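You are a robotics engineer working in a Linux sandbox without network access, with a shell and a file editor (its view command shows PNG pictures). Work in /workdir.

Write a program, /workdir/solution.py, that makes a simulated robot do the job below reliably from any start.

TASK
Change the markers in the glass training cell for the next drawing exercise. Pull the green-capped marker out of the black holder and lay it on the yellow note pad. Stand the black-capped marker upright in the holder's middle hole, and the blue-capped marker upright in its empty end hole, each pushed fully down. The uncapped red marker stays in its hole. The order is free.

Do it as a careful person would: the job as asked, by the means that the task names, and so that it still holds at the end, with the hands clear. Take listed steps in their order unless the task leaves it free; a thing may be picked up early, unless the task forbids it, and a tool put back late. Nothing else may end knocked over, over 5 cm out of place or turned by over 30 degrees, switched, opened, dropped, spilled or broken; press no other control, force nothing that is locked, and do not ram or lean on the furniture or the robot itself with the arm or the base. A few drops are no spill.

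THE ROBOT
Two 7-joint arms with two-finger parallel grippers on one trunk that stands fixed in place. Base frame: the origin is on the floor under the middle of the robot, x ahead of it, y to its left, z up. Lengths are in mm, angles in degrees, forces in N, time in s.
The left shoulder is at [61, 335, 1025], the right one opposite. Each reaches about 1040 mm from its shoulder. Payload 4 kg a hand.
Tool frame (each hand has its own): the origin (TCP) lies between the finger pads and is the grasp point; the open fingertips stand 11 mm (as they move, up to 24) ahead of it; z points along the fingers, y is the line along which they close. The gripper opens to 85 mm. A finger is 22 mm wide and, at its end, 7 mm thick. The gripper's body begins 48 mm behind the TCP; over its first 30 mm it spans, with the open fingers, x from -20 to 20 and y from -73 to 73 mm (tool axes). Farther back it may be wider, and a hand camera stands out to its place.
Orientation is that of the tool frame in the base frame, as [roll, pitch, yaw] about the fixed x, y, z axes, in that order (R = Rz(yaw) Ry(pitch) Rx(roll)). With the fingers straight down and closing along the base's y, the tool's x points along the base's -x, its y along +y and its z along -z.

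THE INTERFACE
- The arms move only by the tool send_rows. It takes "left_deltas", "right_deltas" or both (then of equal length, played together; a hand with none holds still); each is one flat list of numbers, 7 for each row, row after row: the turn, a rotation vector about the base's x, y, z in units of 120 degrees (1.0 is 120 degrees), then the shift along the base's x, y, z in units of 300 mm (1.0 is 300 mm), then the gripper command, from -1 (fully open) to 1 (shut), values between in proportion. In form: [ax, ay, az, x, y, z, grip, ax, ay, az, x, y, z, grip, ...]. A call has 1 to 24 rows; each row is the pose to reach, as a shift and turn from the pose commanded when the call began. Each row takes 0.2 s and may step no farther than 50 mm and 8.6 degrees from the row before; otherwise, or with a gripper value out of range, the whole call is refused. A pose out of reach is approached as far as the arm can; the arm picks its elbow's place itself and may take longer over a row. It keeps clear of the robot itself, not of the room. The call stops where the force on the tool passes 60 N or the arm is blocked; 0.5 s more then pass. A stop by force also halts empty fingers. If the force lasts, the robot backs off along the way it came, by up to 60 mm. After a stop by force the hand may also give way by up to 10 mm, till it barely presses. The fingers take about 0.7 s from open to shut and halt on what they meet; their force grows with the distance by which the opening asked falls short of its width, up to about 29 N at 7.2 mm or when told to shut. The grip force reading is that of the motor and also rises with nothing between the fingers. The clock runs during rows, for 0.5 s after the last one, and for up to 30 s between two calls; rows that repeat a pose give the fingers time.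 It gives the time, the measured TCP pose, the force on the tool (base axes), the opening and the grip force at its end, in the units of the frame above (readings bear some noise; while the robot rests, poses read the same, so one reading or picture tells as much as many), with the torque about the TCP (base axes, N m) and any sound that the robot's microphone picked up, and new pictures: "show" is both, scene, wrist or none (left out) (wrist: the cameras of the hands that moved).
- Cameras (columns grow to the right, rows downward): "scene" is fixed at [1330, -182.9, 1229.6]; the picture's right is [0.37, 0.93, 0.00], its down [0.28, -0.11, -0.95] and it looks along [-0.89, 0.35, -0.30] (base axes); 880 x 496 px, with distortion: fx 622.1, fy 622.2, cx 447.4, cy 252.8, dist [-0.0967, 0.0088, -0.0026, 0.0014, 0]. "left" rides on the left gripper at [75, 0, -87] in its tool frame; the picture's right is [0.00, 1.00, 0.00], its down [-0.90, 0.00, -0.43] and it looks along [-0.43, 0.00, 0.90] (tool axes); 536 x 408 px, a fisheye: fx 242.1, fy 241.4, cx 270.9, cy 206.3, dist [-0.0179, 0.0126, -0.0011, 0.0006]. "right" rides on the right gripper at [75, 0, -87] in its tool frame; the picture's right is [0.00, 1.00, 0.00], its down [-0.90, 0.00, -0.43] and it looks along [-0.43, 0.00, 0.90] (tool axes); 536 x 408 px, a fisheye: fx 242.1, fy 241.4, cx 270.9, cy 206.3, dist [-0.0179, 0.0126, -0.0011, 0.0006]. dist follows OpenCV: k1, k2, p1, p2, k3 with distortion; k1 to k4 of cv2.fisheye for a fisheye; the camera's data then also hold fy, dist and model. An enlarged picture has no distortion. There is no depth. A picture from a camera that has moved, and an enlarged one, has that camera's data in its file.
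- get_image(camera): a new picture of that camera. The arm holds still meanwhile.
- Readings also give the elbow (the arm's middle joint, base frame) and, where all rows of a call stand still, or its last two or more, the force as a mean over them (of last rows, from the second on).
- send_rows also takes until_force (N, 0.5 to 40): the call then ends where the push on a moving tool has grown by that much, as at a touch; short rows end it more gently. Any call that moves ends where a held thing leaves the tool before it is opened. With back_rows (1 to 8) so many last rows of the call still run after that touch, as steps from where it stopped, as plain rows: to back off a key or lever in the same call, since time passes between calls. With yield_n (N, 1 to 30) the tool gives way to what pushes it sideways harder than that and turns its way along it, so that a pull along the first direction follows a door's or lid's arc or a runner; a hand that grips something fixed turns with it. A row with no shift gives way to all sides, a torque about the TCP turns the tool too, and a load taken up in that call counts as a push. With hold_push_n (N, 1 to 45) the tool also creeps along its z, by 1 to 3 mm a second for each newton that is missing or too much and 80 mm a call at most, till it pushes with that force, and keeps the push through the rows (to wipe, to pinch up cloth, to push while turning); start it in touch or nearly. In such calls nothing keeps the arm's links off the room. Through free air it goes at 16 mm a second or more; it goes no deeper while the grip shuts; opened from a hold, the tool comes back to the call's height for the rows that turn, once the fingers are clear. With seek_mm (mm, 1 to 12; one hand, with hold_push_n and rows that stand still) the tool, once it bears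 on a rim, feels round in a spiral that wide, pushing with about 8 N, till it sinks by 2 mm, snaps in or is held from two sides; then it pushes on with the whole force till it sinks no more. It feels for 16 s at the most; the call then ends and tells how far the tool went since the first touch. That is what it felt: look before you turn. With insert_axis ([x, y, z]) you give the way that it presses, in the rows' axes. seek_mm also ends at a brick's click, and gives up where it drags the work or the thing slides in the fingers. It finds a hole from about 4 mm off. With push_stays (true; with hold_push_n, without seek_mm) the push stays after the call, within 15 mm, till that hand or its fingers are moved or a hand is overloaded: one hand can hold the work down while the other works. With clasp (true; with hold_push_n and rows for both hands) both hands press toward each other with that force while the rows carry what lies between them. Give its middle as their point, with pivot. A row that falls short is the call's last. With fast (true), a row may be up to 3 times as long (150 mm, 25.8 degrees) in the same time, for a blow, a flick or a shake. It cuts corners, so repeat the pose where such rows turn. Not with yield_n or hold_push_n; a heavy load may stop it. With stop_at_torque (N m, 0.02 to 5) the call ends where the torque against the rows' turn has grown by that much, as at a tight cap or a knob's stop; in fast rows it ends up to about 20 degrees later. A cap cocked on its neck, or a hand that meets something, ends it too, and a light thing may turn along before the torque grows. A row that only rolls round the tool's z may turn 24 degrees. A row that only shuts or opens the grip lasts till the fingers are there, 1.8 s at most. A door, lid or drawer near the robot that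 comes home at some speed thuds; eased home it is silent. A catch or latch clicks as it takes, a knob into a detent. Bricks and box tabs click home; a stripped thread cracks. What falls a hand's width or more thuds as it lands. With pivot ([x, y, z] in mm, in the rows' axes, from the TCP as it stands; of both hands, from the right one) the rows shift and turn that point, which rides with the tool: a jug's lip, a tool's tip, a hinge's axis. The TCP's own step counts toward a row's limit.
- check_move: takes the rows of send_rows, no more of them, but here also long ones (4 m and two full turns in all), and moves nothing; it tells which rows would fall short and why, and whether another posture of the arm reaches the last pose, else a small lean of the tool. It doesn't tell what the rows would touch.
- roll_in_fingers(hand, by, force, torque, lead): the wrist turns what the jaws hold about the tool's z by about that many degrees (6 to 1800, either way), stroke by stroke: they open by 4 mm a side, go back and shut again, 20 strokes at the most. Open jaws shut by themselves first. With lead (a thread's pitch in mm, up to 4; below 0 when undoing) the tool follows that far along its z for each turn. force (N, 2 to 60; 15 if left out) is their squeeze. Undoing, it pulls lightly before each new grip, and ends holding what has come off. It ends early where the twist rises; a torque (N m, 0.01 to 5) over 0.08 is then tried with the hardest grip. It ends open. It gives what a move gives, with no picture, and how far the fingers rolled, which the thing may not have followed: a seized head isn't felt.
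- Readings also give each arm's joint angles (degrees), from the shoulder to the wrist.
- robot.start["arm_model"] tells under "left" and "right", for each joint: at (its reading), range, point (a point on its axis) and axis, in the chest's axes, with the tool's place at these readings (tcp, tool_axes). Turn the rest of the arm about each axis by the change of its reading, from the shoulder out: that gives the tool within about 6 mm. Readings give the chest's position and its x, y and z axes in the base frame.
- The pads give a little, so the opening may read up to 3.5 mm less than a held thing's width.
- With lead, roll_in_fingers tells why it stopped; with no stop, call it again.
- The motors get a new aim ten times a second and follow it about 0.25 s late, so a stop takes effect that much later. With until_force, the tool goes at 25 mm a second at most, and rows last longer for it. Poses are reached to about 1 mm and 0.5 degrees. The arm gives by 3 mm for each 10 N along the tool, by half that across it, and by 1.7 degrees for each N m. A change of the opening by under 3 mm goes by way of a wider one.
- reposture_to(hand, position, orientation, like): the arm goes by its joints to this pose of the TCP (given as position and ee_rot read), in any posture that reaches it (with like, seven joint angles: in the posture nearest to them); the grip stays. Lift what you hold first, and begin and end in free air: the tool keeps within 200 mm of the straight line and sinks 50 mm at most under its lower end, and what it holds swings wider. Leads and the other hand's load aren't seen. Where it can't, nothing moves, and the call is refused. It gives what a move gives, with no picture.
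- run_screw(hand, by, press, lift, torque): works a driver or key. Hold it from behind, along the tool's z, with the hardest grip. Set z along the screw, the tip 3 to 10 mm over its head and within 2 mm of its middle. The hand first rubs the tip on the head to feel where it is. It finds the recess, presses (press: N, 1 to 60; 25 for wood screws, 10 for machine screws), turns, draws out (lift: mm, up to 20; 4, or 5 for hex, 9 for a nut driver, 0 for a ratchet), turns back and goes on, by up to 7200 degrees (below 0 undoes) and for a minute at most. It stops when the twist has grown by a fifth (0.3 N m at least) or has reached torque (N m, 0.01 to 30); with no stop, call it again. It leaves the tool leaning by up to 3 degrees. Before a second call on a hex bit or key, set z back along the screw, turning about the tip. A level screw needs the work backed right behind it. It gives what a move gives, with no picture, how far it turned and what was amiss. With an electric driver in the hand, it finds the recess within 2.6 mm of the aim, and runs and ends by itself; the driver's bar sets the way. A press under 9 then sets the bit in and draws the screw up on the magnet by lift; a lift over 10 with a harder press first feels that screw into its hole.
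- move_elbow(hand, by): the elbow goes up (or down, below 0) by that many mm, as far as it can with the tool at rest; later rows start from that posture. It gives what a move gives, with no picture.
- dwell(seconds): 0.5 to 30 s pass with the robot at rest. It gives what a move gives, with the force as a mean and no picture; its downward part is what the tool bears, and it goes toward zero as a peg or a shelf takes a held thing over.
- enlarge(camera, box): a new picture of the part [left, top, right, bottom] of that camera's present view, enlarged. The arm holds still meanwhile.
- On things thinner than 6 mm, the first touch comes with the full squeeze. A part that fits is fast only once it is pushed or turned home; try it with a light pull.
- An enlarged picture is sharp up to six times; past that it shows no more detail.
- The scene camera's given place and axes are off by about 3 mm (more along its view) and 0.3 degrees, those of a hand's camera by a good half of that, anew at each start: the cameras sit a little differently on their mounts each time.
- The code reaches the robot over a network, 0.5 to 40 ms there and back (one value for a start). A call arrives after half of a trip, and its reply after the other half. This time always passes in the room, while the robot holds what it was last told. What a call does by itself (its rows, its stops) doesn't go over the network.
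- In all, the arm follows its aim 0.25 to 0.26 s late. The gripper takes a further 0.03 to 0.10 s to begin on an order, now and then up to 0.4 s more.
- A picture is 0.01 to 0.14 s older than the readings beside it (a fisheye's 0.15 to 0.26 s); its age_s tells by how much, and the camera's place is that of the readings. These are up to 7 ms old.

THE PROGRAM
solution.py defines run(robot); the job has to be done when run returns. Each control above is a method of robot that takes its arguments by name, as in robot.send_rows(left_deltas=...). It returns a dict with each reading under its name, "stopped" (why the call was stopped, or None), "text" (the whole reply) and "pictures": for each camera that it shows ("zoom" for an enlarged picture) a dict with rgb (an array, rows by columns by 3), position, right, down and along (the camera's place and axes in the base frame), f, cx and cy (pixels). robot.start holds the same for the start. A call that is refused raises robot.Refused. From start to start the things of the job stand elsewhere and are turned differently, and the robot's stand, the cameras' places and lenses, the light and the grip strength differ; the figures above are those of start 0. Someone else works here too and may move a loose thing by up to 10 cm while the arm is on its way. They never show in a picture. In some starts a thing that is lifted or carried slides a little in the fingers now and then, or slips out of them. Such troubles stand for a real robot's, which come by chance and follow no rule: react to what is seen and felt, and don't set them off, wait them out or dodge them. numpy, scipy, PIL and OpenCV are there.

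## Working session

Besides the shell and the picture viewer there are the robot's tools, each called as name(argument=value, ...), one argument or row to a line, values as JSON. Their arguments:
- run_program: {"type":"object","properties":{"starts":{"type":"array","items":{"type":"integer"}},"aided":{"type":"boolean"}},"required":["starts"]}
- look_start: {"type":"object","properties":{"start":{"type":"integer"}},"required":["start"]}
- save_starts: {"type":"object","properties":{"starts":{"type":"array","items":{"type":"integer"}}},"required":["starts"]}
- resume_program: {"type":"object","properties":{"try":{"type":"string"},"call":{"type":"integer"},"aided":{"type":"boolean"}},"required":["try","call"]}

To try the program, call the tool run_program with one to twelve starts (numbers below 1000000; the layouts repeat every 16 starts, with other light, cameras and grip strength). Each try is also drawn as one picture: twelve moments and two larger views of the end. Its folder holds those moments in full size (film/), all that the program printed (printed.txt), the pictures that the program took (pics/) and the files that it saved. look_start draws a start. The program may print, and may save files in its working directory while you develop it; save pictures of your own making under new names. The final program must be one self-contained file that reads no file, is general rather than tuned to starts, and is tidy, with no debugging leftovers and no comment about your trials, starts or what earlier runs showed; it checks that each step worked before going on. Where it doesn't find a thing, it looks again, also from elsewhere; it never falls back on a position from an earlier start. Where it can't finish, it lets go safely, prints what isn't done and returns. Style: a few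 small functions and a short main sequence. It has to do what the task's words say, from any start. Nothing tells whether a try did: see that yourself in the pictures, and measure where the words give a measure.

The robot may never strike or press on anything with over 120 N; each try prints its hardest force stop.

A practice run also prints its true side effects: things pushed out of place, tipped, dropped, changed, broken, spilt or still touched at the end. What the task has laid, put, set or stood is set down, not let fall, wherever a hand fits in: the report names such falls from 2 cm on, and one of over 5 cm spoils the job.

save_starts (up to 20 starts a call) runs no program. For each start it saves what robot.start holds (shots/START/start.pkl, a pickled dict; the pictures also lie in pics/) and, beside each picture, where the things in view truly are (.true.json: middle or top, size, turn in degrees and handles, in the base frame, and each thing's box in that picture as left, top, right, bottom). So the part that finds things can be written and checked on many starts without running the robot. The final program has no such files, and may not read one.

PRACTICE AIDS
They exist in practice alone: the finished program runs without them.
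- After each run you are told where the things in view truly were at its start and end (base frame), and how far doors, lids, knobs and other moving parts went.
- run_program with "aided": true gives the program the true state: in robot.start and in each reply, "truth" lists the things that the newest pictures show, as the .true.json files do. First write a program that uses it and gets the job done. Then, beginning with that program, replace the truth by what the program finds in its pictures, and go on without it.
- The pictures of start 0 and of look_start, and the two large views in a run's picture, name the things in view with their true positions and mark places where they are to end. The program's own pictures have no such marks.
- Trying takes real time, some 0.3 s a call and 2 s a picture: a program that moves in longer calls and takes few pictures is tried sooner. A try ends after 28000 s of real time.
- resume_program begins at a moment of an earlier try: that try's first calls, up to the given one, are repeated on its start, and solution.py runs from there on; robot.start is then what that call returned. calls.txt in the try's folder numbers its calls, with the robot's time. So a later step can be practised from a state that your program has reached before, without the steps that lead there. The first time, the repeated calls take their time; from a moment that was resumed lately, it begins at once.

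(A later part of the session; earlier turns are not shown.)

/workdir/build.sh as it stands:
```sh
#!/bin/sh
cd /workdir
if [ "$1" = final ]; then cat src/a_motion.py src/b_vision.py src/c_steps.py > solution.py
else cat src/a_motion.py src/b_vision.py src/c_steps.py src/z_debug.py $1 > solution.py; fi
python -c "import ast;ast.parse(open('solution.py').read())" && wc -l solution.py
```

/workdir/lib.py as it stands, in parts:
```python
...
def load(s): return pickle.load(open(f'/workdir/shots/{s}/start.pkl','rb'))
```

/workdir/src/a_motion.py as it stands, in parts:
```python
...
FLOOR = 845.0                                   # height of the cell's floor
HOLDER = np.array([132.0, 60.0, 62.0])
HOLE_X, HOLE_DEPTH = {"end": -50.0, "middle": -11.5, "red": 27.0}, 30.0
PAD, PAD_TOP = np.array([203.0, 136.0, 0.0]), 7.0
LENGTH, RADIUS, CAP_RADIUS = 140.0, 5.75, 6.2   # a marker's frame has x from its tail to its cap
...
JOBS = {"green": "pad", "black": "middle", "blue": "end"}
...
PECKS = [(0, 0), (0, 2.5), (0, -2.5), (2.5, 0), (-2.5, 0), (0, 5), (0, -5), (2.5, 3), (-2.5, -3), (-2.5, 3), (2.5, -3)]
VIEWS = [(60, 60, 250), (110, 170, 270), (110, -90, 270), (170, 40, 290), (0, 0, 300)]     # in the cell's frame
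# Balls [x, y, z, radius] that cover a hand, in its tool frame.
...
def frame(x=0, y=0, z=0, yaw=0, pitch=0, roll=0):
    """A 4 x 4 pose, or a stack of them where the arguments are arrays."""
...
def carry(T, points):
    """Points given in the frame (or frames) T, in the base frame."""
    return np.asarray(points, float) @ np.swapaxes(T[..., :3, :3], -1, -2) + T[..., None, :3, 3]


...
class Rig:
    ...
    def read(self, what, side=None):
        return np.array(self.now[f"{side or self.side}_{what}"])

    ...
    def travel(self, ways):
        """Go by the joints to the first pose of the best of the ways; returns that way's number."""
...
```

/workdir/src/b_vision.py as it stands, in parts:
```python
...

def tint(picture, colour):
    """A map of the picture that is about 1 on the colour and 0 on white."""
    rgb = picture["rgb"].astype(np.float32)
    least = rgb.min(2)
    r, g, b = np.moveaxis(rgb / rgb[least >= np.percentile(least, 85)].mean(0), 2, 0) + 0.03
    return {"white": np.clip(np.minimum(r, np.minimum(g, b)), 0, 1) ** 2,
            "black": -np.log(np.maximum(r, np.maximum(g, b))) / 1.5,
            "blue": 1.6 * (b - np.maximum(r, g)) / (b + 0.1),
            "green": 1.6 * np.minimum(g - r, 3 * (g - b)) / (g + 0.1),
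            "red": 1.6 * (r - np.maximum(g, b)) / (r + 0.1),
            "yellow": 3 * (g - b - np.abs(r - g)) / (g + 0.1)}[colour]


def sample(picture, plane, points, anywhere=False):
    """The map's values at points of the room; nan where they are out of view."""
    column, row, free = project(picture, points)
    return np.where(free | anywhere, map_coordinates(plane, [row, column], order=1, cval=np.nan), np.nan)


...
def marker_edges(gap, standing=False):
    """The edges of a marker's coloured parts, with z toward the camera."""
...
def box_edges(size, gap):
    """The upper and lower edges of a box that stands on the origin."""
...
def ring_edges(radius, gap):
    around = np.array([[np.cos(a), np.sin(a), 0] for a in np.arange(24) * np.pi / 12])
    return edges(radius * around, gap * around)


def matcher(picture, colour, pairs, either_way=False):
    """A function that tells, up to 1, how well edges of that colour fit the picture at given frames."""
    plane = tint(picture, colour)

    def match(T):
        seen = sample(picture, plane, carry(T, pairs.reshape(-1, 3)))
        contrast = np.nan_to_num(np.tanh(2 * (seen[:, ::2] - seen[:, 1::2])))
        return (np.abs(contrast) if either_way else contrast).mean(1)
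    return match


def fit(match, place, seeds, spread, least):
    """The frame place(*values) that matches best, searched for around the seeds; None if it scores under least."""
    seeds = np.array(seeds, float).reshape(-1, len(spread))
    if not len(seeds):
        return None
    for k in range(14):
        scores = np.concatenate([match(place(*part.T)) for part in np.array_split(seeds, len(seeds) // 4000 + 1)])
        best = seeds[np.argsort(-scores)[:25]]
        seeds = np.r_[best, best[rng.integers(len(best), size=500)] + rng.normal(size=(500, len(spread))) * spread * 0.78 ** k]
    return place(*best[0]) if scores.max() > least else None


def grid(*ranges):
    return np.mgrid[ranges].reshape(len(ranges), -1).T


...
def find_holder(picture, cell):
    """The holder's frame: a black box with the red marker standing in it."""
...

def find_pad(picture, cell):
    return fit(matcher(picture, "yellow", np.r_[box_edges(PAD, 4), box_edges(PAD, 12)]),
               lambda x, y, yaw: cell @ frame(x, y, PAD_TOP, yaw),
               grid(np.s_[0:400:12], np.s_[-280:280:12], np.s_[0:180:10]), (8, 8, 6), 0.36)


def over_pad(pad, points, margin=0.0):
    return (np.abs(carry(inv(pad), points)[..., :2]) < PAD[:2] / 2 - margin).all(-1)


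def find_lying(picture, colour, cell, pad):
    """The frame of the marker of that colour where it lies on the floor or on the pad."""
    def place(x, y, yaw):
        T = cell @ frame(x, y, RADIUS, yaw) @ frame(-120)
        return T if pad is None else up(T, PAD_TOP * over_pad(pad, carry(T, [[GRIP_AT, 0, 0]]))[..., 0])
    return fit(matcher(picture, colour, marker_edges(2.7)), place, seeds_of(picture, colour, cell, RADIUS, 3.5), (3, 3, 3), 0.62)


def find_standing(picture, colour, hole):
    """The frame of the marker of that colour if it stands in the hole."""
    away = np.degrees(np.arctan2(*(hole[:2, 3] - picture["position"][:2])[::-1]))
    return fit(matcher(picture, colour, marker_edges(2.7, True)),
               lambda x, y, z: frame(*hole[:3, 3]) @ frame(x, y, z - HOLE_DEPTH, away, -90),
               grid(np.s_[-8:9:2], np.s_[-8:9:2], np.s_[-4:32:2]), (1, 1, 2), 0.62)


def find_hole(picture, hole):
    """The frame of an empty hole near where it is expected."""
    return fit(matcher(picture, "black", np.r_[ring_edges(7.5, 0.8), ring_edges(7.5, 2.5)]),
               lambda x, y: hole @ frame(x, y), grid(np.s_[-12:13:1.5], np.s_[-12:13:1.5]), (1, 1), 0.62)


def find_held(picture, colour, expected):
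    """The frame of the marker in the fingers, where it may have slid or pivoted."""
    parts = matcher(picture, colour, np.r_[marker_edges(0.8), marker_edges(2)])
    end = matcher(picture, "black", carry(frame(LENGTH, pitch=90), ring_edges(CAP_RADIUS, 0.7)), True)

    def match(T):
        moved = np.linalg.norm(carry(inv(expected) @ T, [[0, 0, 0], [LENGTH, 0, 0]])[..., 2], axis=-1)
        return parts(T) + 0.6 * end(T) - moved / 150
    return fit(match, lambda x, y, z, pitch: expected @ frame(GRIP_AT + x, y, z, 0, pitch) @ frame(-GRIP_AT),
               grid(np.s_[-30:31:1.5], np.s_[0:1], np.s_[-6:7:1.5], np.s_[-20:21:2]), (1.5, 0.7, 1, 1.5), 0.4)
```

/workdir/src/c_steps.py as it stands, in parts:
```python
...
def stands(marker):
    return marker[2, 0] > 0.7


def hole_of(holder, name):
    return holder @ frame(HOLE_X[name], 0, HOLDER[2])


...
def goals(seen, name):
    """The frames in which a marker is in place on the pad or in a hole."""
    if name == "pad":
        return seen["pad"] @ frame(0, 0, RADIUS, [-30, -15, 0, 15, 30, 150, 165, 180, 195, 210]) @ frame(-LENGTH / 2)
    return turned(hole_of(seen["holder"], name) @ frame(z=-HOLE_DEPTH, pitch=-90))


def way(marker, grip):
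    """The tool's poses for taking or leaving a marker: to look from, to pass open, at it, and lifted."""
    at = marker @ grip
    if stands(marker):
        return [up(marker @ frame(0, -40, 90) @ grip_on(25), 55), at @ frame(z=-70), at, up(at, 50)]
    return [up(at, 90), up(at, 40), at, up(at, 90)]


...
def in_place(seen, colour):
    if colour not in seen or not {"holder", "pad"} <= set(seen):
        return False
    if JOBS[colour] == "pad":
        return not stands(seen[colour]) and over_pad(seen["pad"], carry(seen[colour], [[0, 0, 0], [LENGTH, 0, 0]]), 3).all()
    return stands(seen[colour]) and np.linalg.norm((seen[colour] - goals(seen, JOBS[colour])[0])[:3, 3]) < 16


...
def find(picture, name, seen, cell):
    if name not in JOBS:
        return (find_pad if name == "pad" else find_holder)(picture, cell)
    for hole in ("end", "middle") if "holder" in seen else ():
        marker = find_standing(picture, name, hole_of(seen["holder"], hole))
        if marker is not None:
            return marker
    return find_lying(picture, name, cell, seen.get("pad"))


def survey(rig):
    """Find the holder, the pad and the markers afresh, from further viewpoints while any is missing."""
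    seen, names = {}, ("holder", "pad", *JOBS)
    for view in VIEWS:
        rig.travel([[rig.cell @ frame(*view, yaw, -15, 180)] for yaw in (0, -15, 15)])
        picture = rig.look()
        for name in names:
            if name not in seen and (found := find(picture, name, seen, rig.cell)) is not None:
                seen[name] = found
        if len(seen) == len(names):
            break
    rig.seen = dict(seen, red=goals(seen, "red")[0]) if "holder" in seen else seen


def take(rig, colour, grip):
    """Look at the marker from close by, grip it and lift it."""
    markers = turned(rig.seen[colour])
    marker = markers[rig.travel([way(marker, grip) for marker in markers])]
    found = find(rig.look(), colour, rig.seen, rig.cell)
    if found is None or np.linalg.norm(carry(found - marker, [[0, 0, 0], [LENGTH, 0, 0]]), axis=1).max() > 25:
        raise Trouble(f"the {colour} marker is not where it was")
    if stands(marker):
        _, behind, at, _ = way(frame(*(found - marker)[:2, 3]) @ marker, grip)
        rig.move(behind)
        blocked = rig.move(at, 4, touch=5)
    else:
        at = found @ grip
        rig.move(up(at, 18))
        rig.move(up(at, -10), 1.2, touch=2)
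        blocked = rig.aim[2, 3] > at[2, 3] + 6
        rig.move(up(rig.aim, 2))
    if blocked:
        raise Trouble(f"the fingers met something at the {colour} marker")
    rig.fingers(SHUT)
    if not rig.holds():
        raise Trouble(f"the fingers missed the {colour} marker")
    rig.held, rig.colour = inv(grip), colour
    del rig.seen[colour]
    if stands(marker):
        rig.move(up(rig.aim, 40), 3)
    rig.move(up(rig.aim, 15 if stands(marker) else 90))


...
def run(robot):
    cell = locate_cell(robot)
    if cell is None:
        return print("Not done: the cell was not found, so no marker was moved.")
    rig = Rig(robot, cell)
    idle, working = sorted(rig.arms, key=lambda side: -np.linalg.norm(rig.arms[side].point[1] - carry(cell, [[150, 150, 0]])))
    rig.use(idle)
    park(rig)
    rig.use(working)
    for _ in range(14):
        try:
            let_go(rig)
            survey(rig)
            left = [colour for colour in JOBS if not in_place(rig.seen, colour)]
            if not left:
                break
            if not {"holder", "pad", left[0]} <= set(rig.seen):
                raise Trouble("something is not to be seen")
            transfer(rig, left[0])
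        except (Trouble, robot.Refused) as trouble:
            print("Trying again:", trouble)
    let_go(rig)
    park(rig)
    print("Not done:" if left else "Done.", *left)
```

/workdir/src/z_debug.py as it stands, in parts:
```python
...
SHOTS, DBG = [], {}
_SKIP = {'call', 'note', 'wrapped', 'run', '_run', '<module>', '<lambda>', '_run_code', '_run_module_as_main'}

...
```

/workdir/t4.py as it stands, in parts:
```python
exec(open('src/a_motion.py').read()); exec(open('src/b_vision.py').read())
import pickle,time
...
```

View /workdir/pics/a.png

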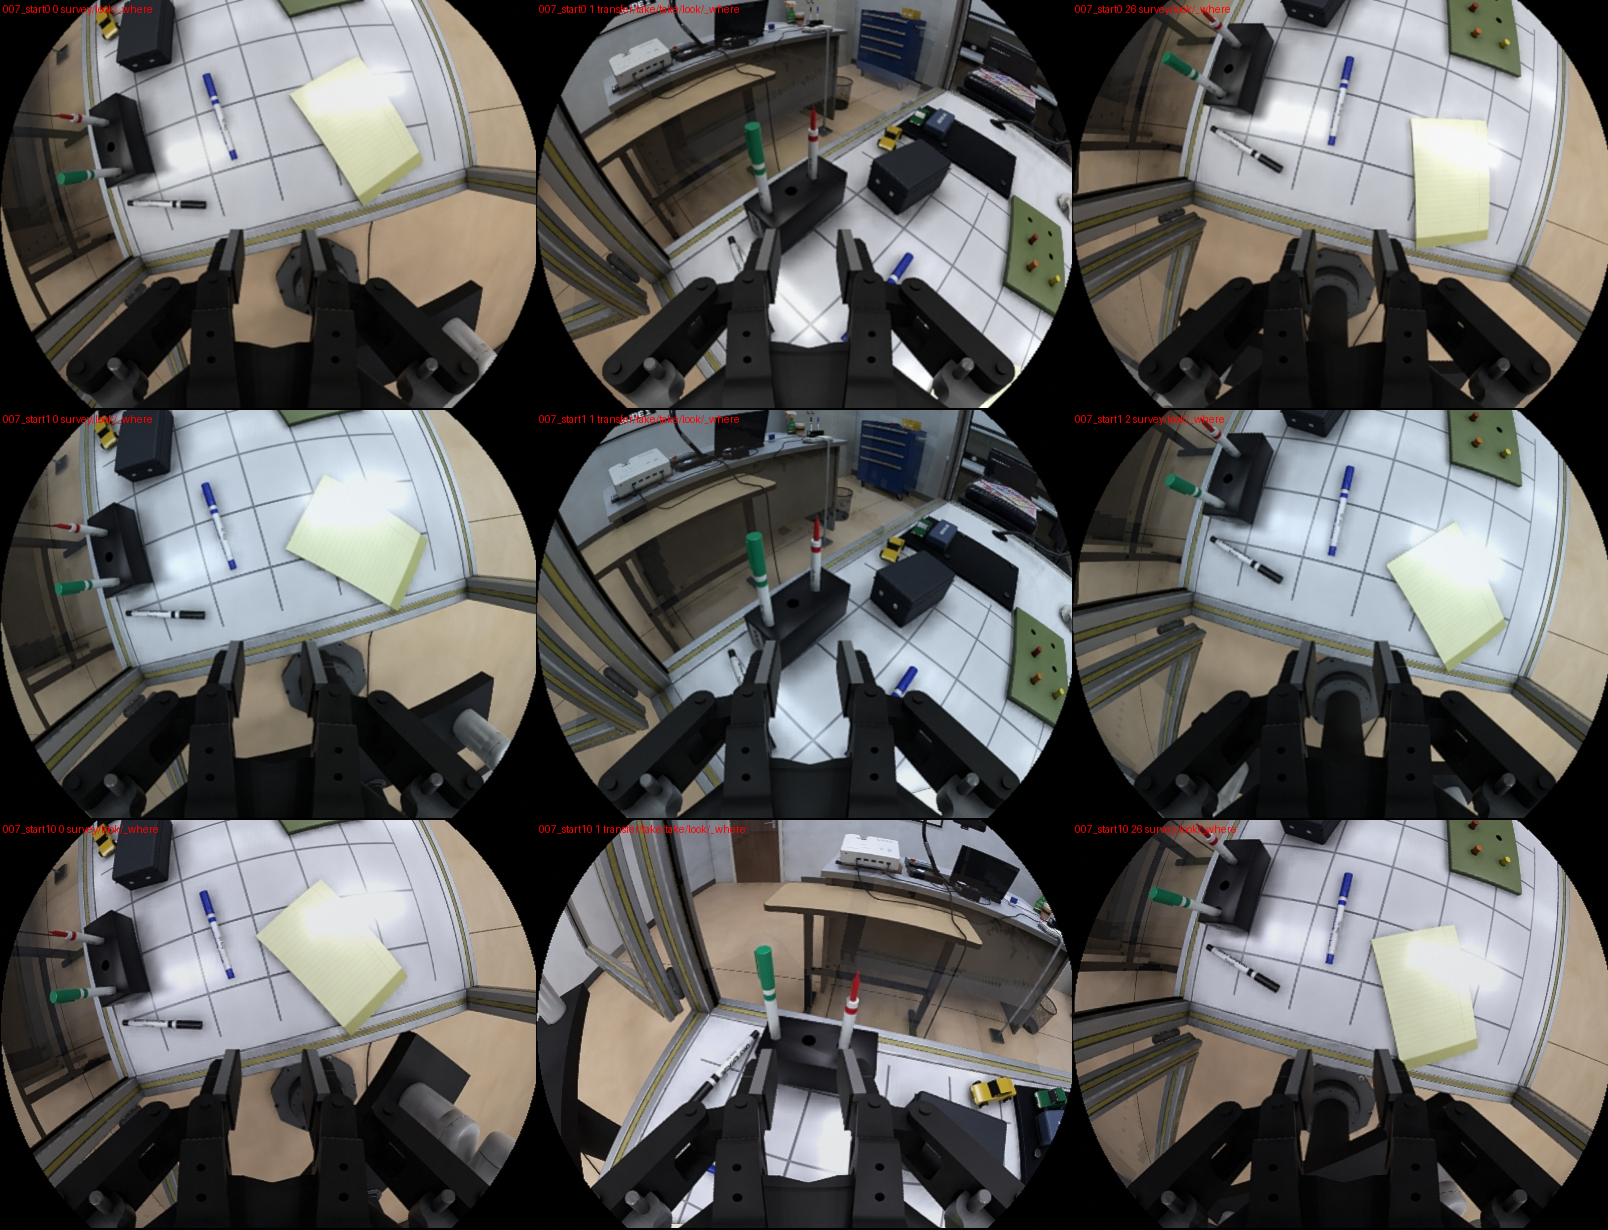

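```bash
cd /workdir && python - <<'EOF'
s=open('src/b_vision.py').read()
s=s.replace('''"yellow": 3 * (g - b - np.abs(r - g)) / (g + 0.1)}[colour]''','''"yellow": np.where(least < 240, 3 * (g - b - np.abs(r - g)) / (g + 0.1), np.nan)}[colour]''')
s=s.replace('''    """A map of the picture that is about 1 on the colour and 0 on white."""''','''    """A map of the picture that is about 1 on the colour and 0 on white; glare hides the pale yellow (nan)."""''')
old=s[s.index("def matcher("):s.index("def fit(")]
new='''def matcher(picture, colour, pairs, hidden=0.0, either_way=False):
    """A function that tells, up to 1, how well edges of that colour fit at given frames; a share may be hidden."""
    plane = tint(picture, colour)

    def match(T):
        seen = sample(picture, plane, carry(T, pairs.reshape(-1, 3)))
        contrast = np.tanh(2 * (seen[:, ::2] - seen[:, 1::2]))
        count = np.maximum(np.isfinite(contrast).sum(1), (1 - hidden) * len(pairs))
        return np.nansum(np.abs(contrast) if either_way else contrast, 1) / count
    return match


'''
s=s.replace(old,new)
s=s.replace("ring_edges(CAP_RADIUS, 0.7)), True)","ring_edges(CAP_RADIUS, 0.7)), either_way=True)")
old=s[s.index("def find_pad("):s.index("def over_pad(")]
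new='''def find_pad(picture, cell):
    match = matcher(picture, "yellow", np.concatenate([box_edges(PAD, gap) for gap in (4, 10, 25)]), 0.3)
    return fit(match, lambda x, y, yaw: cell @ frame(x, y, PAD_TOP, yaw),
               grid(np.s_[0:400:12], np.s_[-280:280:12], np.s_[0:180:10]), (8, 8, 6), 0.36)


'''
s=s.replace(old,new)
old=s[s.index("def find_standing("):s.index("def find_hole(")]
new='''def find_standing(picture, colour, hole):
    """The frame of the marker of that colour if it stands in the hole, where it may lean a little."""
    away = np.degrees(np.arctan2(*(hole[:2, 3] - picture["position"][:2])[::-1]))
    upright = frame(*hole[:3, 3], away, -90)
    parts = matcher(picture, colour, np.r_[marker_edges(1.3, True), marker_edges(2.7, True)])
    return fit(lambda T: parts(T) - (1 - T[:, 2, 0]) * 4,
               lambda y, z, yaw, pitch: upright @ frame(0, y, z, yaw, pitch) @ frame(-HOLE_DEPTH),
               grid(np.s_[-9:10:3], np.s_[-9:10:3], np.s_[-12:13:2], np.s_[-12:13:2]), (2, 2, 1.5, 1.5), 0.55)


'''
s=s.replace(old,new)
open('src/b_vision.py','w').write(s)
EOF
cat > ev.py <<'EOF'
"""Shared helpers for evaluating finders on saved shots."""
exec(open('src/a_motion.py').read()); exec(open('src/b_vision.py').read()); exec(open('src/c_steps.py').read())
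import pickle,time,glob,sys
np.set_printoptions(precision=1,suppress=True,linewidth=220)
_fit=fit; D={}
def fit(match,place,seeds,spread,least):
    T=_fit(match,place,seeds,spread,-9); D['s']=0 if T is None else match(T[None])[0]; D['match']=match; return T
def true_ends(truth,colour):
    for t in truth or []:
        if t['name']==colour+' marker':
            caps=np.array([c['centre'] for c in truth if c['name']=='marker cap'] or [[0,0,0]]); d=caps-t['centre']
            d=d[np.argmin(abs(np.linalg.norm(d,axis=1)-56))]
            if abs(np.linalg.norm(d)-56)<3:
                d=d/np.linalg.norm(d); return np.array([t['centre']-66*d,t['centre']+74*d])
def tr(s,name):
    return next((t for t in s['truth'] or [] if t['name']==name),None)
def shots(pattern):
    for d in sorted(glob.glob('runs/'+pattern)):
        try: S=pickle.load(open(d+'/shots.pkl','rb'))
        except FileNotFoundError: continue
        for i,s in enumerate(S): yield d[5:],i,s
def true_holder(s):
    t=tr(s,'black marker holder')
    return None if t is None else frame(*t['centre'][:2],FLOOR,t['yaw']+179.6)
EOF
cat > e1.py <<'EOF'
exec(open('ev.py').read())
for d,i,s in shots('007*'):
    if not (i<8 or i in(14,15,16,17,26,27)): continue
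    p=s['pic']; out=f"{d} {i:2d} {s['tag'][:8]}"
    T=find_pad(p,s['cell']); t=tr(s,'note pad')
    out+=f" pad {D['s']:.2f} {None if t is None else (T[:2,3]-t['centre'][:2])}"
    H=find_holder(p,s['cell']) if s['tag'].startswith('survey') else s['seen']['holder']
    if H is not None:
        out+=f" holder {D['s']:.2f} {None if true_holder(s) is None else (H-true_holder(s))[:2,3]}"
        T=find_standing(p,'green',hole_of(H,'end')); e=true_ends(s['truth'],'green')
        if e is not None: out+=f" green {D['s']:.2f} lean {np.degrees(np.arccos(T[2,0])):.1f}/{np.degrees(np.arccos((e[1]-e[0])[2]/140)):.1f} err {(carry(T,[[0,0,0],[70,0,0],[140,0,0]])-[e[0],e.mean(0),e[1]])[:,:2].ravel()}"
        f=[]
        for c,h in(('green','middle'),('black','end'),('black','middle'),('blue','end'),('blue','middle')): find_standing(p,c,hole_of(H,h)); f.append(round(float(D['s']),2))
        out+=f' false {f}'
    print(out,flush=True)
EOF
python e1.py
```

```text
007_start0  0 survey/l pad 0.63 [0.7 1.1] holder 0.95 [-3.4 -7. ] green 0.77 lean 3.1/0.0 err [ -0.7 -10.   -1.2  -6.2  -1.6  -2.4] false [0.12, 0.33, 0.32, 0.19, 0.16]
007_start0  1 transfer pad 0.31 [299.4 177.6] holder 0.31 [-3.4 -6.9] green 0.85 lean 2.4/0.0 err [-1.3 -5.5  0.1 -2.9  1.5 -0.3] false [0.73, 0.34, 0.21, 0.27, 0.19]
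007_start0  2 survey/l pad 0.52 [-0.1  1.8] holder 1.00 [-2.6 -7. ] green 0.75 lean 2.8/0.0 err [-1.3 -9.1 -1.2 -5.7 -1.1 -2.3] false [0.15, 0.4, 0.25, 0.2, 0.11]
007_start0  3 transfer pad 0.30 [300.7 176. ] holder 0.30 [-2.6 -7. ] green 0.85 lean 2.6/0.0 err [-1.1 -6.2 -0.1 -3.2  0.9 -0.2] false [0.73, 0.36, 0.19, 0.26, 0.19]
007_start0  4 survey/l pad 0.52 [-1.1  0.7] holder 1.00 [-2.7 -7. ] green 0.79 lean 5.9/10.2 err [ 3.2  2.6  0.3 -2.  -2.6 -6.7] false [0.67, 0.38, 0.24, 0.21, 0.15]
007_start0  5 transfer pad 0.55 [330.5   2.1] holder 0.55 [-2.7 -7. ] green 0.85 lean 4.7/10.2 err [ 7.4  5.1  2.5  0.5 -2.4 -4.1] false [0.82, 0.61, 0.55, 0.24, 0.17]
007_start0  6 survey/l pad 0.71 [-0.6  2.5] holder 0.96 [-3. -8.] green 0.79 lean 5.8/10.2 err [ 2.8  2.2 -0.1 -2.6 -3.1 -7.5] false [0.67, 0.36, 0.27, 0.21, 0.16]
007_start0  7 transfer pad 0.30 [300.  171.1] holder 0.30 [-3. -8.] green 0.86 lean 5.0/10.2 err [ 5.7  6.1  2.1  0.7 -1.5 -4.8] false [0.78, 0.41, 0.2, 0.26, 0.22]
007_start0 14 survey/l pad 0.49 [1.6 3. ] holder 1.00 [-2.2 -7. ] green 0.78 lean 5.8/10.2 err [ 3.6  2.4  0.5 -2.1 -2.6 -6.6] false [0.62, 0.4, 0.23, 0.21, 0.11]
007_start0 15 transfer pad 0.61 [340.2   0.6] holder 0.61 [-2.2 -7. ] green 0.85 lean 4.5/10.2 err [ 8.4  5.2  3.1  0.7 -2.2 -3.8] false [0.81, 0.62, 0.53, 0.25, 0.15]
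007_start0 16 survey/l pad 0.61 [-0.8  1. ] holder 0.98 [-2.9 -7.4] green 0.78 lean 5.8/10.2 err [ 3.1  2.5  0.1 -2.3 -2.8 -7.1] false [0.6, 0.35, 0.27, 0.22, 0.15]
007_start0 17 transfer pad 0.30 [300.7 174.2] holder 0.30 [-2.9 -7.5] green 0.85 lean 5.1/10.2 err [ 6.1  5.5  2.5  0.3 -1.2 -4.8] false [0.72, 0.33, 0.23, 0.25, 0.21]
007_start0 26 survey/l pad 0.50 [-0.7  2.1] holder 1.00 [-2.6 -7.2] green 0.78 lean 6.1/10.2 err [ 3.2  2.3  0.4 -2.1 -2.3 -6.5] false [0.65, 0.4, 0.24, 0.21, 0.14]
007_start0 27 transfer pad 0.22 [249.7 338.7] holder 0.22 [-2.6 -7.2] green 0.85 lean 5.8/10.2 err [ 5.6  5.7  2.7  0.9 -0.3 -3.8] false [0.72, 0.29, 0.42, 0.24, 0.19]
007_start1  0 survey/l pad 0.59 [-0.7  0. ] holder 0.94 [-2.4 -3.6] green 0.80 lean 3.4/0.0 err [-1.  -7.1 -0.9 -3.  -0.7  1.1] false [0.23, 0.34, 0.36, 0.17, 0.21]
007_start1  1 transfer pad 0.39 [309.9 167.2] holder 0.39 [-2.5 -3.6] green 0.88 lean 2.5/0.0 err [-1.5 -5.7 -0.4 -2.9  0.7 -0.1] false [0.75, 0.31, 0.2, 0.24, 0.21]
007_start1  2 survey/l pad 0.48 [1.8 1.7] holder 1.02 [-1.8 -5. ] green 0.79 lean 2.4/0.0 err [-0.1 -5.8 -0.4 -2.8 -0.7  0.1] false [0.23, 0.4, 0.32, 0.15, 0.17]
007_start1  3 transfer pad 0.38 [310.2 163.8] holder 0.38 [-1.8 -5.1] green 0.87 lean 2.4/0.0 err [-1.3 -5.6 -0.3 -2.9  0.6 -0.1] false [0.71, 0.37, 0.19, 0.22, 0.18]
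007_start1  4 survey/l pad 0.47 [2.7 0.7] holder 1.00 [-1.2 -4.9] green 0.79 lean 2.5/0.0 err [ 0.4 -6.4 -0.3 -3.4 -1.  -0.5] false [0.23, 0.4, 0.25, 0.15, 0.16]
007_start1  5 survey/l pad 0.50 [328.4  -4.2] holder 1.00 [-1.1 -3.8] green 0.50 lean 2.3/0.0 err [ 3.3 -4.   1.2 -2.3 -1.  -0.5] false [0.12, 0.29, 0.37, 0.19, 0.17]
007_start1  6 survey/l pad 0.79 [-0.4 -0.5] holder 0.83 [-1.2 -3.5] green 0.02 lean 1.2/0.0 err [21.7 -8.4 22.9 -7.6 24.  -6.8] false [0.29, 0.07, 0.22, 0.05, 0.28]
007_start1  7 transfer pad 0.24 [255.8 367.8] holder 0.24 [-1.1 -4.9] green 0.86 lean 2.1/0.0 err [ 2.  -5.5  1.1 -3.1  0.3 -0.8] false [0.24, 0.32, 0.36, 0.21, 0.2]
007_start1 14 survey/l pad 0.59 [331.7 -18.4] holder 1.00 [-1.9 -5.3] green 0.79 lean 3.1/0.0 err [-0.6 -6.7 -0.8 -2.9 -0.9  0.8] false [0.22, 0.41, 0.25, 0.15, 0.17]
007_start1 15 survey/l pad 0.32 [2.  2.1] holder 0.99 [-1.6 -3.5] green 0.47 lean 1.4/0.0 err [-0.1 -2.8 -0.7 -1.2 -1.3  0.4] false [0.12, 0.31, 0.37, 0.19, 0.18]
007_start1 16 survey/l pad 0.79 [-0.7 -1. ] holder 0.78 [-1.  -4.2] green 0.02 lean 0.5/0.0 err [ 20.7 -14.1  20.9 -13.5  21.  -12.9] false [0.23, 0.07, 0.22, 0.04, 0.25]
007_start1 17 transfer pad 0.22 [271.4 314.5] holder 0.22 [-1.9 -5.3] green 0.86 lean 2.1/0.0 err [ 1.8 -5.3  0.8 -2.8 -0.1 -0.4] false [0.22, 0.34, 0.32, 0.19, 0.38]
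007_start1 26 survey/l pad 0.47 [ 1.  -0.1] holder 1.00 [-1.8 -5.6] green 0.79 lean 2.9/0.0 err [-1.1 -6.5 -1.1 -3.  -1.   0.6] false [0.23, 0.41, 0.27, 0.15, 0.17]
007_start1 27 survey/l pad 0.50 [328.6  -5.1] holder 1.00 [-1.4 -3.8] green 0.49 lean 1.8/0.0 err [ 0.6 -3.4 -0.3 -1.5 -1.2  0.5] false [0.19, 0.31, 0.36, 0.19, 0.18]
007_start10  0 survey/l pad 0.65 [ 1.  -2.8] holder 0.98 [2.  0.3] green 0.79 lean 3.0/0.0 err [ 2.9 -1.8  5.2  1.   7.5  3.8] false [0.19, 0.4, 0.37, 0.19, 0.21]
007_start10  1 transfer pad 0.27 [171.5 246.5] holder 0.27 [2.  0.3] green 0.90 lean 2.3/0.0 err [-1.  -0.4 -0.8  2.5 -0.6  5.3] false [0.25, 0.49, 0.46, 0.27, 0.26]
007_start10  2 survey/l pad 0.65 [ 3.2 -2.2] holder 1.02 [2.5 0.9] green 0.79 lean 6.9/7.4 err [7.7 4.1 6.8 3.6 6.  3.2] false [0.17, 0.38, 0.37, 0.21, 0.17]
007_start10  3 transfer pad 0.25 [172.4 244.4] holder 0.25 [2.5 0.9] green 0.90 lean 4.6/7.4 err [ 1.1  9.2  0.2  6.  -0.8  2.8] false [0.19, 0.45, 0.43, 0.28, 0.27]
007_start10  4 survey/l pad 0.62 [-0.4 -1.1] holder 1.01 [1.  0.7] green 0.79 lean 6.6/7.4 err [6.8 4.8 6.1 3.9 5.5 3.1] false [0.17, 0.37, 0.31, 0.22, 0.16]
007_start10  5 transfer pad 0.24 [172.7 244. ] holder 0.24 [0.9 0.8] green 0.89 lean 4.6/7.4 err [ 1.4  9.4  0.4  6.2 -0.5  3. ] false [0.28, 0.49, 0.41, 0.27, 0.26]
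007_start10  6 survey/l pad 0.62 [ 0.3 -1.1] holder 1.02 [2.4 1.2] green 0.79 lean 6.5/7.4 err [7.9 4.8 6.6 3.9 5.4 3. ] false [0.17, 0.37, 0.34, 0.22, 0.17]
007_start10  7 transfer pad 0.26 [185.4 282.2] holder 0.26 [2.3 1.2] green 0.90 lean 4.8/7.4 err [ 1.2  8.5  0.3  5.5 -0.7  2.5] false [0.27, 0.47, 0.43, 0.27, 0.27]
007_start10 14 survey/l pad 0.60 [-0.6 -0.3] holder 1.03 [2.1 0.6] green 0.79 lean 6.8/7.4 err [8.  4.  6.7 3.5 5.5 2.9] false [0.18, 0.37, 0.35, 0.21, 0.2]
007_start10 15 transfer pad 0.26 [186.1 282. ] holder 0.26 [2.1 0.5] green 0.90 lean 4.6/7.4 err [ 0.8  9.  -0.   5.7 -0.8  2.3] false [0.33, 0.47, 0.4, 0.28, 0.26]
007_start10 16 survey/l pad 0.76 [-0.1 -1.4] holder 1.00 [1.3 0.4] green 0.78 lean 6.2/7.4 err [8.3 5.2 7.  4.1 5.7 2.9] false [0.2, 0.34, 0.35, 0.2, 0.2]
007_start10 17 transfer pad 0.31 [215.  246.5] holder 0.31 [1.2 0.4] green 0.90 lean 4.7/7.4 err [-1.3  9.2 -1.4  5.8 -1.5  2.4] false [0.34, 0.53, 0.34, 0.23, 0.36]
007_start10 26 survey/l pad 0.59 [ 0.8 -1.4] holder 1.02 [2.3 1.1] green 0.79 lean 6.6/7.4 err [7.9 4.4 6.6 3.7 5.4 2.9] false [0.17, 0.38, 0.34, 0.23, 0.16]
007_start10 27 transfer pad 0.30 [214.  246.5] holder 0.30 [2.3 1.1] green 0.89 lean 4.8/7.4 err [-0.6  9.1 -1.   5.8 -1.3  2.6] false [0.28, 0.53, 0.34, 0.24, 0.36]
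```

```bash
cd /workdir && python - <<'EOF'
s=open('src/b_vision.py').read()
old=s[s.index("def tint("):s.index("def sample(")]
new='''def tint(picture, colour):
    """A map of the picture that is about 1 on the colour and 0 on white; glare hides the pale paper (nan)."""
    rgb = picture["rgb"].astype(np.float32)
    least = rgb.min(2)
    r, g, b = np.moveaxis(rgb / rgb[least >= np.percentile(least, 85)].mean(0), 2, 0) + 0.03
    yellow = 3 * (g - b - np.abs(r - g)) / (g + 0.1)
    return {"white": np.clip(np.minimum(r, np.minimum(g, b)), 0, 1) ** 2,
            "black": -np.log(np.maximum(r, np.maximum(g, b))) / 1.5,
            "blue": 1.6 * (b - np.maximum(r, g)) / (b + 0.1),
            "green": 1.6 * np.minimum(g - r, 3 * (g - b)) / (g + 0.1),
            "red": 1.6 * (r - np.maximum(g, b)) / (r + 0.1),
            "yellow": yellow,
            "paper": np.where(least < 240, np.clip(2.5 * yellow, 0, 1) * np.clip(5 * (r - 0.6), 0, 1), np.nan)}[colour]


'''
s=s.replace(old,new)
s=s.replace('''match = matcher(picture, "yellow", np.concatenate''','''match = matcher(picture, "paper", np.concatenate''')
s=s.replace("grid(np.s_[0:400:12], np.s_[-280:280:12], np.s_[0:180:10]), (8, 8, 6), 0.36)","grid(np.s_[0:340:12], np.s_[-280:280:12], np.s_[0:180:10]), (8, 8, 6), 0.45)")
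old=s[s.index("def find_standing("):s.index("def find_hole(")]
new='''def find_standing(picture, colour, holder):
    """The frame of the marker of that colour if it stands in one of the holes, where it may lean a little."""
    holes = carry(holder, [[HOLE_X[name], 0, HOLDER[2]] for name in ("end", "middle")])
    away = holes - picture["position"]
    upright = frame(*holes.T, np.degrees(np.arctan2(away[:, 1], away[:, 0])), -90)
    parts = matcher(picture, colour, np.r_[marker_edges(1.3, True), marker_edges(2.7, True)])

    def match(T):
        astray = np.linalg.norm(carry(T, [[HOLE_DEPTH, 0, 0]]) - holes, axis=-1).min(1)
        return parts(T) - (astray / 35) ** 2 - 2 * (1 - T[:, 2, 0])
    return fit(match, lambda k, y, z, yaw, pitch: upright[np.int32(k)] @ frame(0, y, z, yaw, pitch) @ frame(-HOLE_DEPTH),
               grid(np.s_[0:2], *[np.s_[-9:10:3]] * 2, *[np.s_[-12:13:2]] * 2), (0, 2, 2, 1.5, 1.5), 0.6)


'''
s=s.replace(old,new)
open('src/b_vision.py','w').write(s)
EOF
cat > e1.py <<'EOF'
exec(open('ev.py').read())
for d,i,s in shots('007*'):
    if not (i<8 or i in(14,15,16)): continue
    p=s['pic']; out=f"{d} {i:2d} {s['tag'][:8]}"
    T=find_pad(p,s['cell']); t=tr(s,'note pad')
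    out+=f" pad {D['s']:.2f} {None if t is None else (T[:2,3]-t['centre'][:2])}"
    H=find_holder(p,s['cell']) if s['tag'].startswith('survey') else s['seen']['holder']
    if H is not None:
        T=find_standing(p,'green',H); e=true_ends(s['truth'],'green')
        if e is not None: out+=f" green {D['s']:.2f} lean {np.degrees(np.arccos(T[2,0])):.1f}/{np.degrees(np.arccos((e[1]-e[0])[2]/140)):.1f} err {(carry(T,[[0,0,0],[70,0,0],[140,0,0]])-[e[0],e.mean(0),e[1]])[:,:2].ravel()}"
        f=[]
        for c in('black','blue'): find_standing(p,c,H); f.append(round(float(D['s']),2))
        out+=f' false {f}'
    print(out,flush=True)
EOF
python e1.py
```

```text
007_start0  0 survey/l pad 0.82 [-1.   1.9] green 0.76 lean 1.8/0.0 err [-1.3 -7.7 -1.4 -5.5 -1.4 -3.3] false [0.31, 0.19]
007_start0  1 transfer pad 0.10 [167.6 374.2] green 0.85 lean 3.7/0.0 err [-3.3 -6.8 -0.5 -3.2  2.2  0.4] false [0.31, 0.26]
007_start0  2 survey/l pad 0.74 [0.  2.1] green 0.75 lean 2.1/0.0 err [-1.6 -7.9 -1.3 -5.3 -1.1 -2.8] false [0.39, 0.2]
007_start0  3 transfer pad 0.10 [158.8 371.8] green 0.85 lean 3.5/0.0 err [-2.7 -7.1 -0.6 -3.4  1.4  0.3] false [0.35, 0.24]
007_start0  4 survey/l pad 0.72 [-1.1  1.3] green 0.79 lean 11.8/10.2 err [-2.  -6.2 -1.2 -4.3 -0.4 -2.4] false [0.36, 0.2]
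007_start0  5 transfer pad 0.06 [ 209.4 -112. ] green 0.83 lean 13.5/10.2 err [-2.1 -5.2  0.4 -2.1  2.8  1.1] false [0.54, 0.23]
007_start0  6 survey/l pad 0.91 [-1.7  0.9] green 0.78 lean 12.2/10.2 err [-2.7 -7.4 -1.8 -4.9 -0.8 -2.5] false [0.34, 0.21]
007_start0  7 transfer pad 0.13 [166.  390.1] green 0.82 lean 13.8/10.2 err [-2.3 -5.6  0.2 -2.   2.6  1.6] false [0.33, 0.22]
007_start0 14 survey/l pad 0.70 [1.5 3. ] green 0.78 lean 12.1/10.2 err [-1.9 -6.6 -1.2 -4.2 -0.4 -1.9] false [0.37, 0.2]
007_start0 15 transfer pad 0.07 [213.9 -56.8] green 0.82 lean 13.7/10.2 err [-1.7 -5.2  0.8 -1.8  3.2  1.5] false [0.55, 0.23]
007_start0 16 survey/l pad 0.78 [-0.3  1. ] green 0.78 lean 12.1/10.2 err [-2.4 -6.8 -1.5 -4.5 -0.5 -2.3] false [0.33, 0.21]
007_start1  0 survey/l pad 0.70 [-2.6 -0.3] green 0.79 lean 1.5/0.0 err [-1.3 -3.6 -1.1 -1.8 -0.8  0. ] false [0.32, 0.17]
007_start1  1 transfer pad 0.12 [249.8 316.8] green 0.88 lean 1.6/0.0 err [-1.8 -3.7 -0.5 -2.2  0.7 -0.8] false [0.27, 0.25]
007_start1  2 survey/l pad 0.58 [ 2.4 -0.1] green 0.79 lean 1.9/0.0 err [-0.6 -4.9 -0.6 -2.5 -0.6 -0.2] false [0.39, 0.15]
007_start1  3 transfer pad 0.07 [196.8 383.4] green 0.87 lean 2.2/0.0 err [-1.7 -5.1 -0.5 -2.7  0.7 -0.2] false [0.36, 0.22]
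007_start1  4 survey/l pad 0.59 [ 3.4 -0.3] green 0.79 lean 2.4/0.0 err [-0.2 -6.2 -0.5 -3.4 -0.8 -0.5] false [0.4, 0.14]
007_start1  5 survey/l pad 0.39 [-3.1  1.5] green 0.50 lean 1.1/0.0 err [-0.5 -3.3 -0.6 -2.  -0.8 -0.7] false [0.39, 0.18]
007_start1  6 survey/l pad 0.92 [-1.  -1.3] green 0.08 lean 13.4/0.0 err [34.9 -2.7 50.8 -5.8 66.7 -8.9] false [0.09, 0.07]
007_start1  7 transfer pad 0.11 [-56.5 366.5] green 0.86 lean 2.2/0.0 err [ 1.1 -5.9  0.8 -3.2  0.5 -0.6] false [0.24, 0.2]
007_start1 14 survey/l pad 0.57 [5.1 0.2] green 0.79 lean 1.8/0.0 err [-1.5 -4.3 -1.2 -2.1 -0.9  0.1] false [0.4, 0.14]
007_start1 15 survey/l pad 0.41 [2.6 0.9] green 0.46 lean 0.8/0.0 err [-0.4 -1.9 -0.8 -1.  -1.2 -0. ] false [0.4, 0.17]
007_start1 16 survey/l pad 0.92 [-0.2 -0.8] green 0.07 lean 13.3/0.0 err [35.5 -2.1 51.2 -5.4 67.  -8.7] false [0.09, 0.06]
007_start10  0 survey/l pad 0.83 [-0.6 -2.1] green 0.80 lean 4.4/0.0 err [ 0.6 -3.   4.5  0.7  8.5  4.4] false [0.4, 0.17]
007_start10  1 transfer pad 0.16 [150.6 285.3] green 0.90 lean 3.0/0.0 err [ 0.3 -1.6 -0.2  2.  -0.8  5.7] false [0.49, 0.27]
007_start10  2 survey/l pad 0.85 [ 2.9 -2.7] green 0.80 lean 11.1/7.4 err [ 1.2 -1.1  5.2  2.1  9.2  5.2] false [0.37, 0.19]
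007_start10  3 transfer pad 0.16 [171.4 244.6] green 0.89 lean 10.1/7.4 err [0.  0.3 0.2 3.7 0.4 7. ] false [0.43, 0.28]
007_start10  4 survey/l pad 0.83 [-0.9 -1.1] green 0.80 lean 10.2/7.4 err [1.2 0.4 4.7 2.6 8.2 4.8] false [0.37, 0.21]
007_start10  5 transfer pad 0.16 [194.1 268.6] green 0.89 lean 9.5/7.4 err [0.2 1.5 0.4 4.1 0.5 6.6] false [0.49, 0.28]
007_start10  6 survey/l pad 0.82 [-0.5 -2.9] green 0.80 lean 10.8/7.4 err [ 0.6 -0.2  4.8  2.4  8.9  5.1] false [0.36, 0.2]
007_start10  7 transfer pad 0.16 [145.7 286.8] green 0.89 lean 9.8/7.4 err [0.1 0.6 0.3 3.6 0.5 6.6] false [0.46, 0.27]
007_start10 14 survey/l pad 0.81 [ 3.5 -3.2] green 0.80 lean 10.6/7.4 err [ 1.6 -0.6  5.   2.2  8.4  4.9] false [0.36, 0.19]
007_start10 15 transfer pad 0.16 [171.6 243.8] green 0.89 lean 9.7/7.4 err [0.  0.5 0.2 3.3 0.3 6.2] false [0.46, 0.28]
007_start10 16 survey/l pad 0.95 [-1.  -2.1] green 0.79 lean 10.5/7.4 err [ 1.8 -0.2  5.3  2.4  8.8  5. ] false [0.34, 0.17]
```

```bash
cd /workdir && python - <<'EOF'
s=open('src/b_vision.py').read()
s=s.replace("(8, 8, 6), 0.45)","(8, 8, 6), 0.35)")
s=s.replace("(0, 2, 2, 1.5, 1.5), 0.6)","(0, 2, 2, 1.5, 1.5), 0.62)")
open('src/b_vision.py','w').write(s)
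s=open('src/a_motion.py').read()
s=s.replace("VIEWS = [(60, 60, 250), (110, 170, 270), (110, -90, 270), (170, 40, 290), (0, 0, 300)]","VIEWS = [(60, 60, 250), (90, 170, 270), (0, -60, 280), (130, 60, 210), (-20, 120, 300)]")
open('src/a_motion.py','w').write(s)
s=open('src/c_steps.py').read()
old=s[s.index("    for hole in (\"end\", \"middle\") if"):s.index("def survey(")]
new='''    marker = find_standing(picture, name, seen["holder"]) if "holder" in seen else None
    return find_lying(picture, name, cell, seen.get("pad")) if marker is None else marker


'''
s=s.replace(old,new)
s=s.replace("""        rig.travel([[rig.cell @ frame(*view, yaw, -15, 180)] for yaw in (0, -15, 15)])""","""        rig.travel([[rig.cell @ frame(*view, yaw, -15, 180)] for yaw in (0, -10)])""")
s=s.replace("""        _, behind, at, _ = way(frame(*(found - marker)[:2, 3]) @ marker, grip)
""","""        facing = max(found @ frame(roll=np.arange(360)), key=lambda T: T[:3, 2] @ marker[:3, 2])
        _, behind, at, _ = way(facing @ frame(z=-3), grip)
""")
s=s.replace("""    return stands(seen[colour]) and np.linalg.norm((seen[colour] - goals(seen, JOBS[colour])[0])[:3, 3]) < 16
""","""    miss = np.linalg.norm((seen[colour] - goals(seen, JOBS[colour])[0])[:3, 3])
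    return miss < 18 and seen[colour][2, 0] > np.cos(np.radians(8))
""")
s=s.replace("for _ in range(14):","for _ in range(7):")
open('src/c_steps.py','w').write(s)
s=open('src/z_debug.py').read()
s=s.replace("_SKIP = {","_SKIP = {'_where', ")
open('src/z_debug.py','w').write(s)
EOF
sed -i 's/for yaw in (0, -15, 15)/for yaw in (0, -10)/' tplan.py; python tplan.py 0 1 2 3 10 | grep views; ./build.sh
```

```text
  views [5. 4. 6. 5. 4.]
  views [5. 5. 5. 6. 4.]
  views [5. 5. 6. 6. 5.]
  views [8. 8. 7. 9. 6.]
  views [3. 4. 3. 3. 3.]
762 solution.py
```

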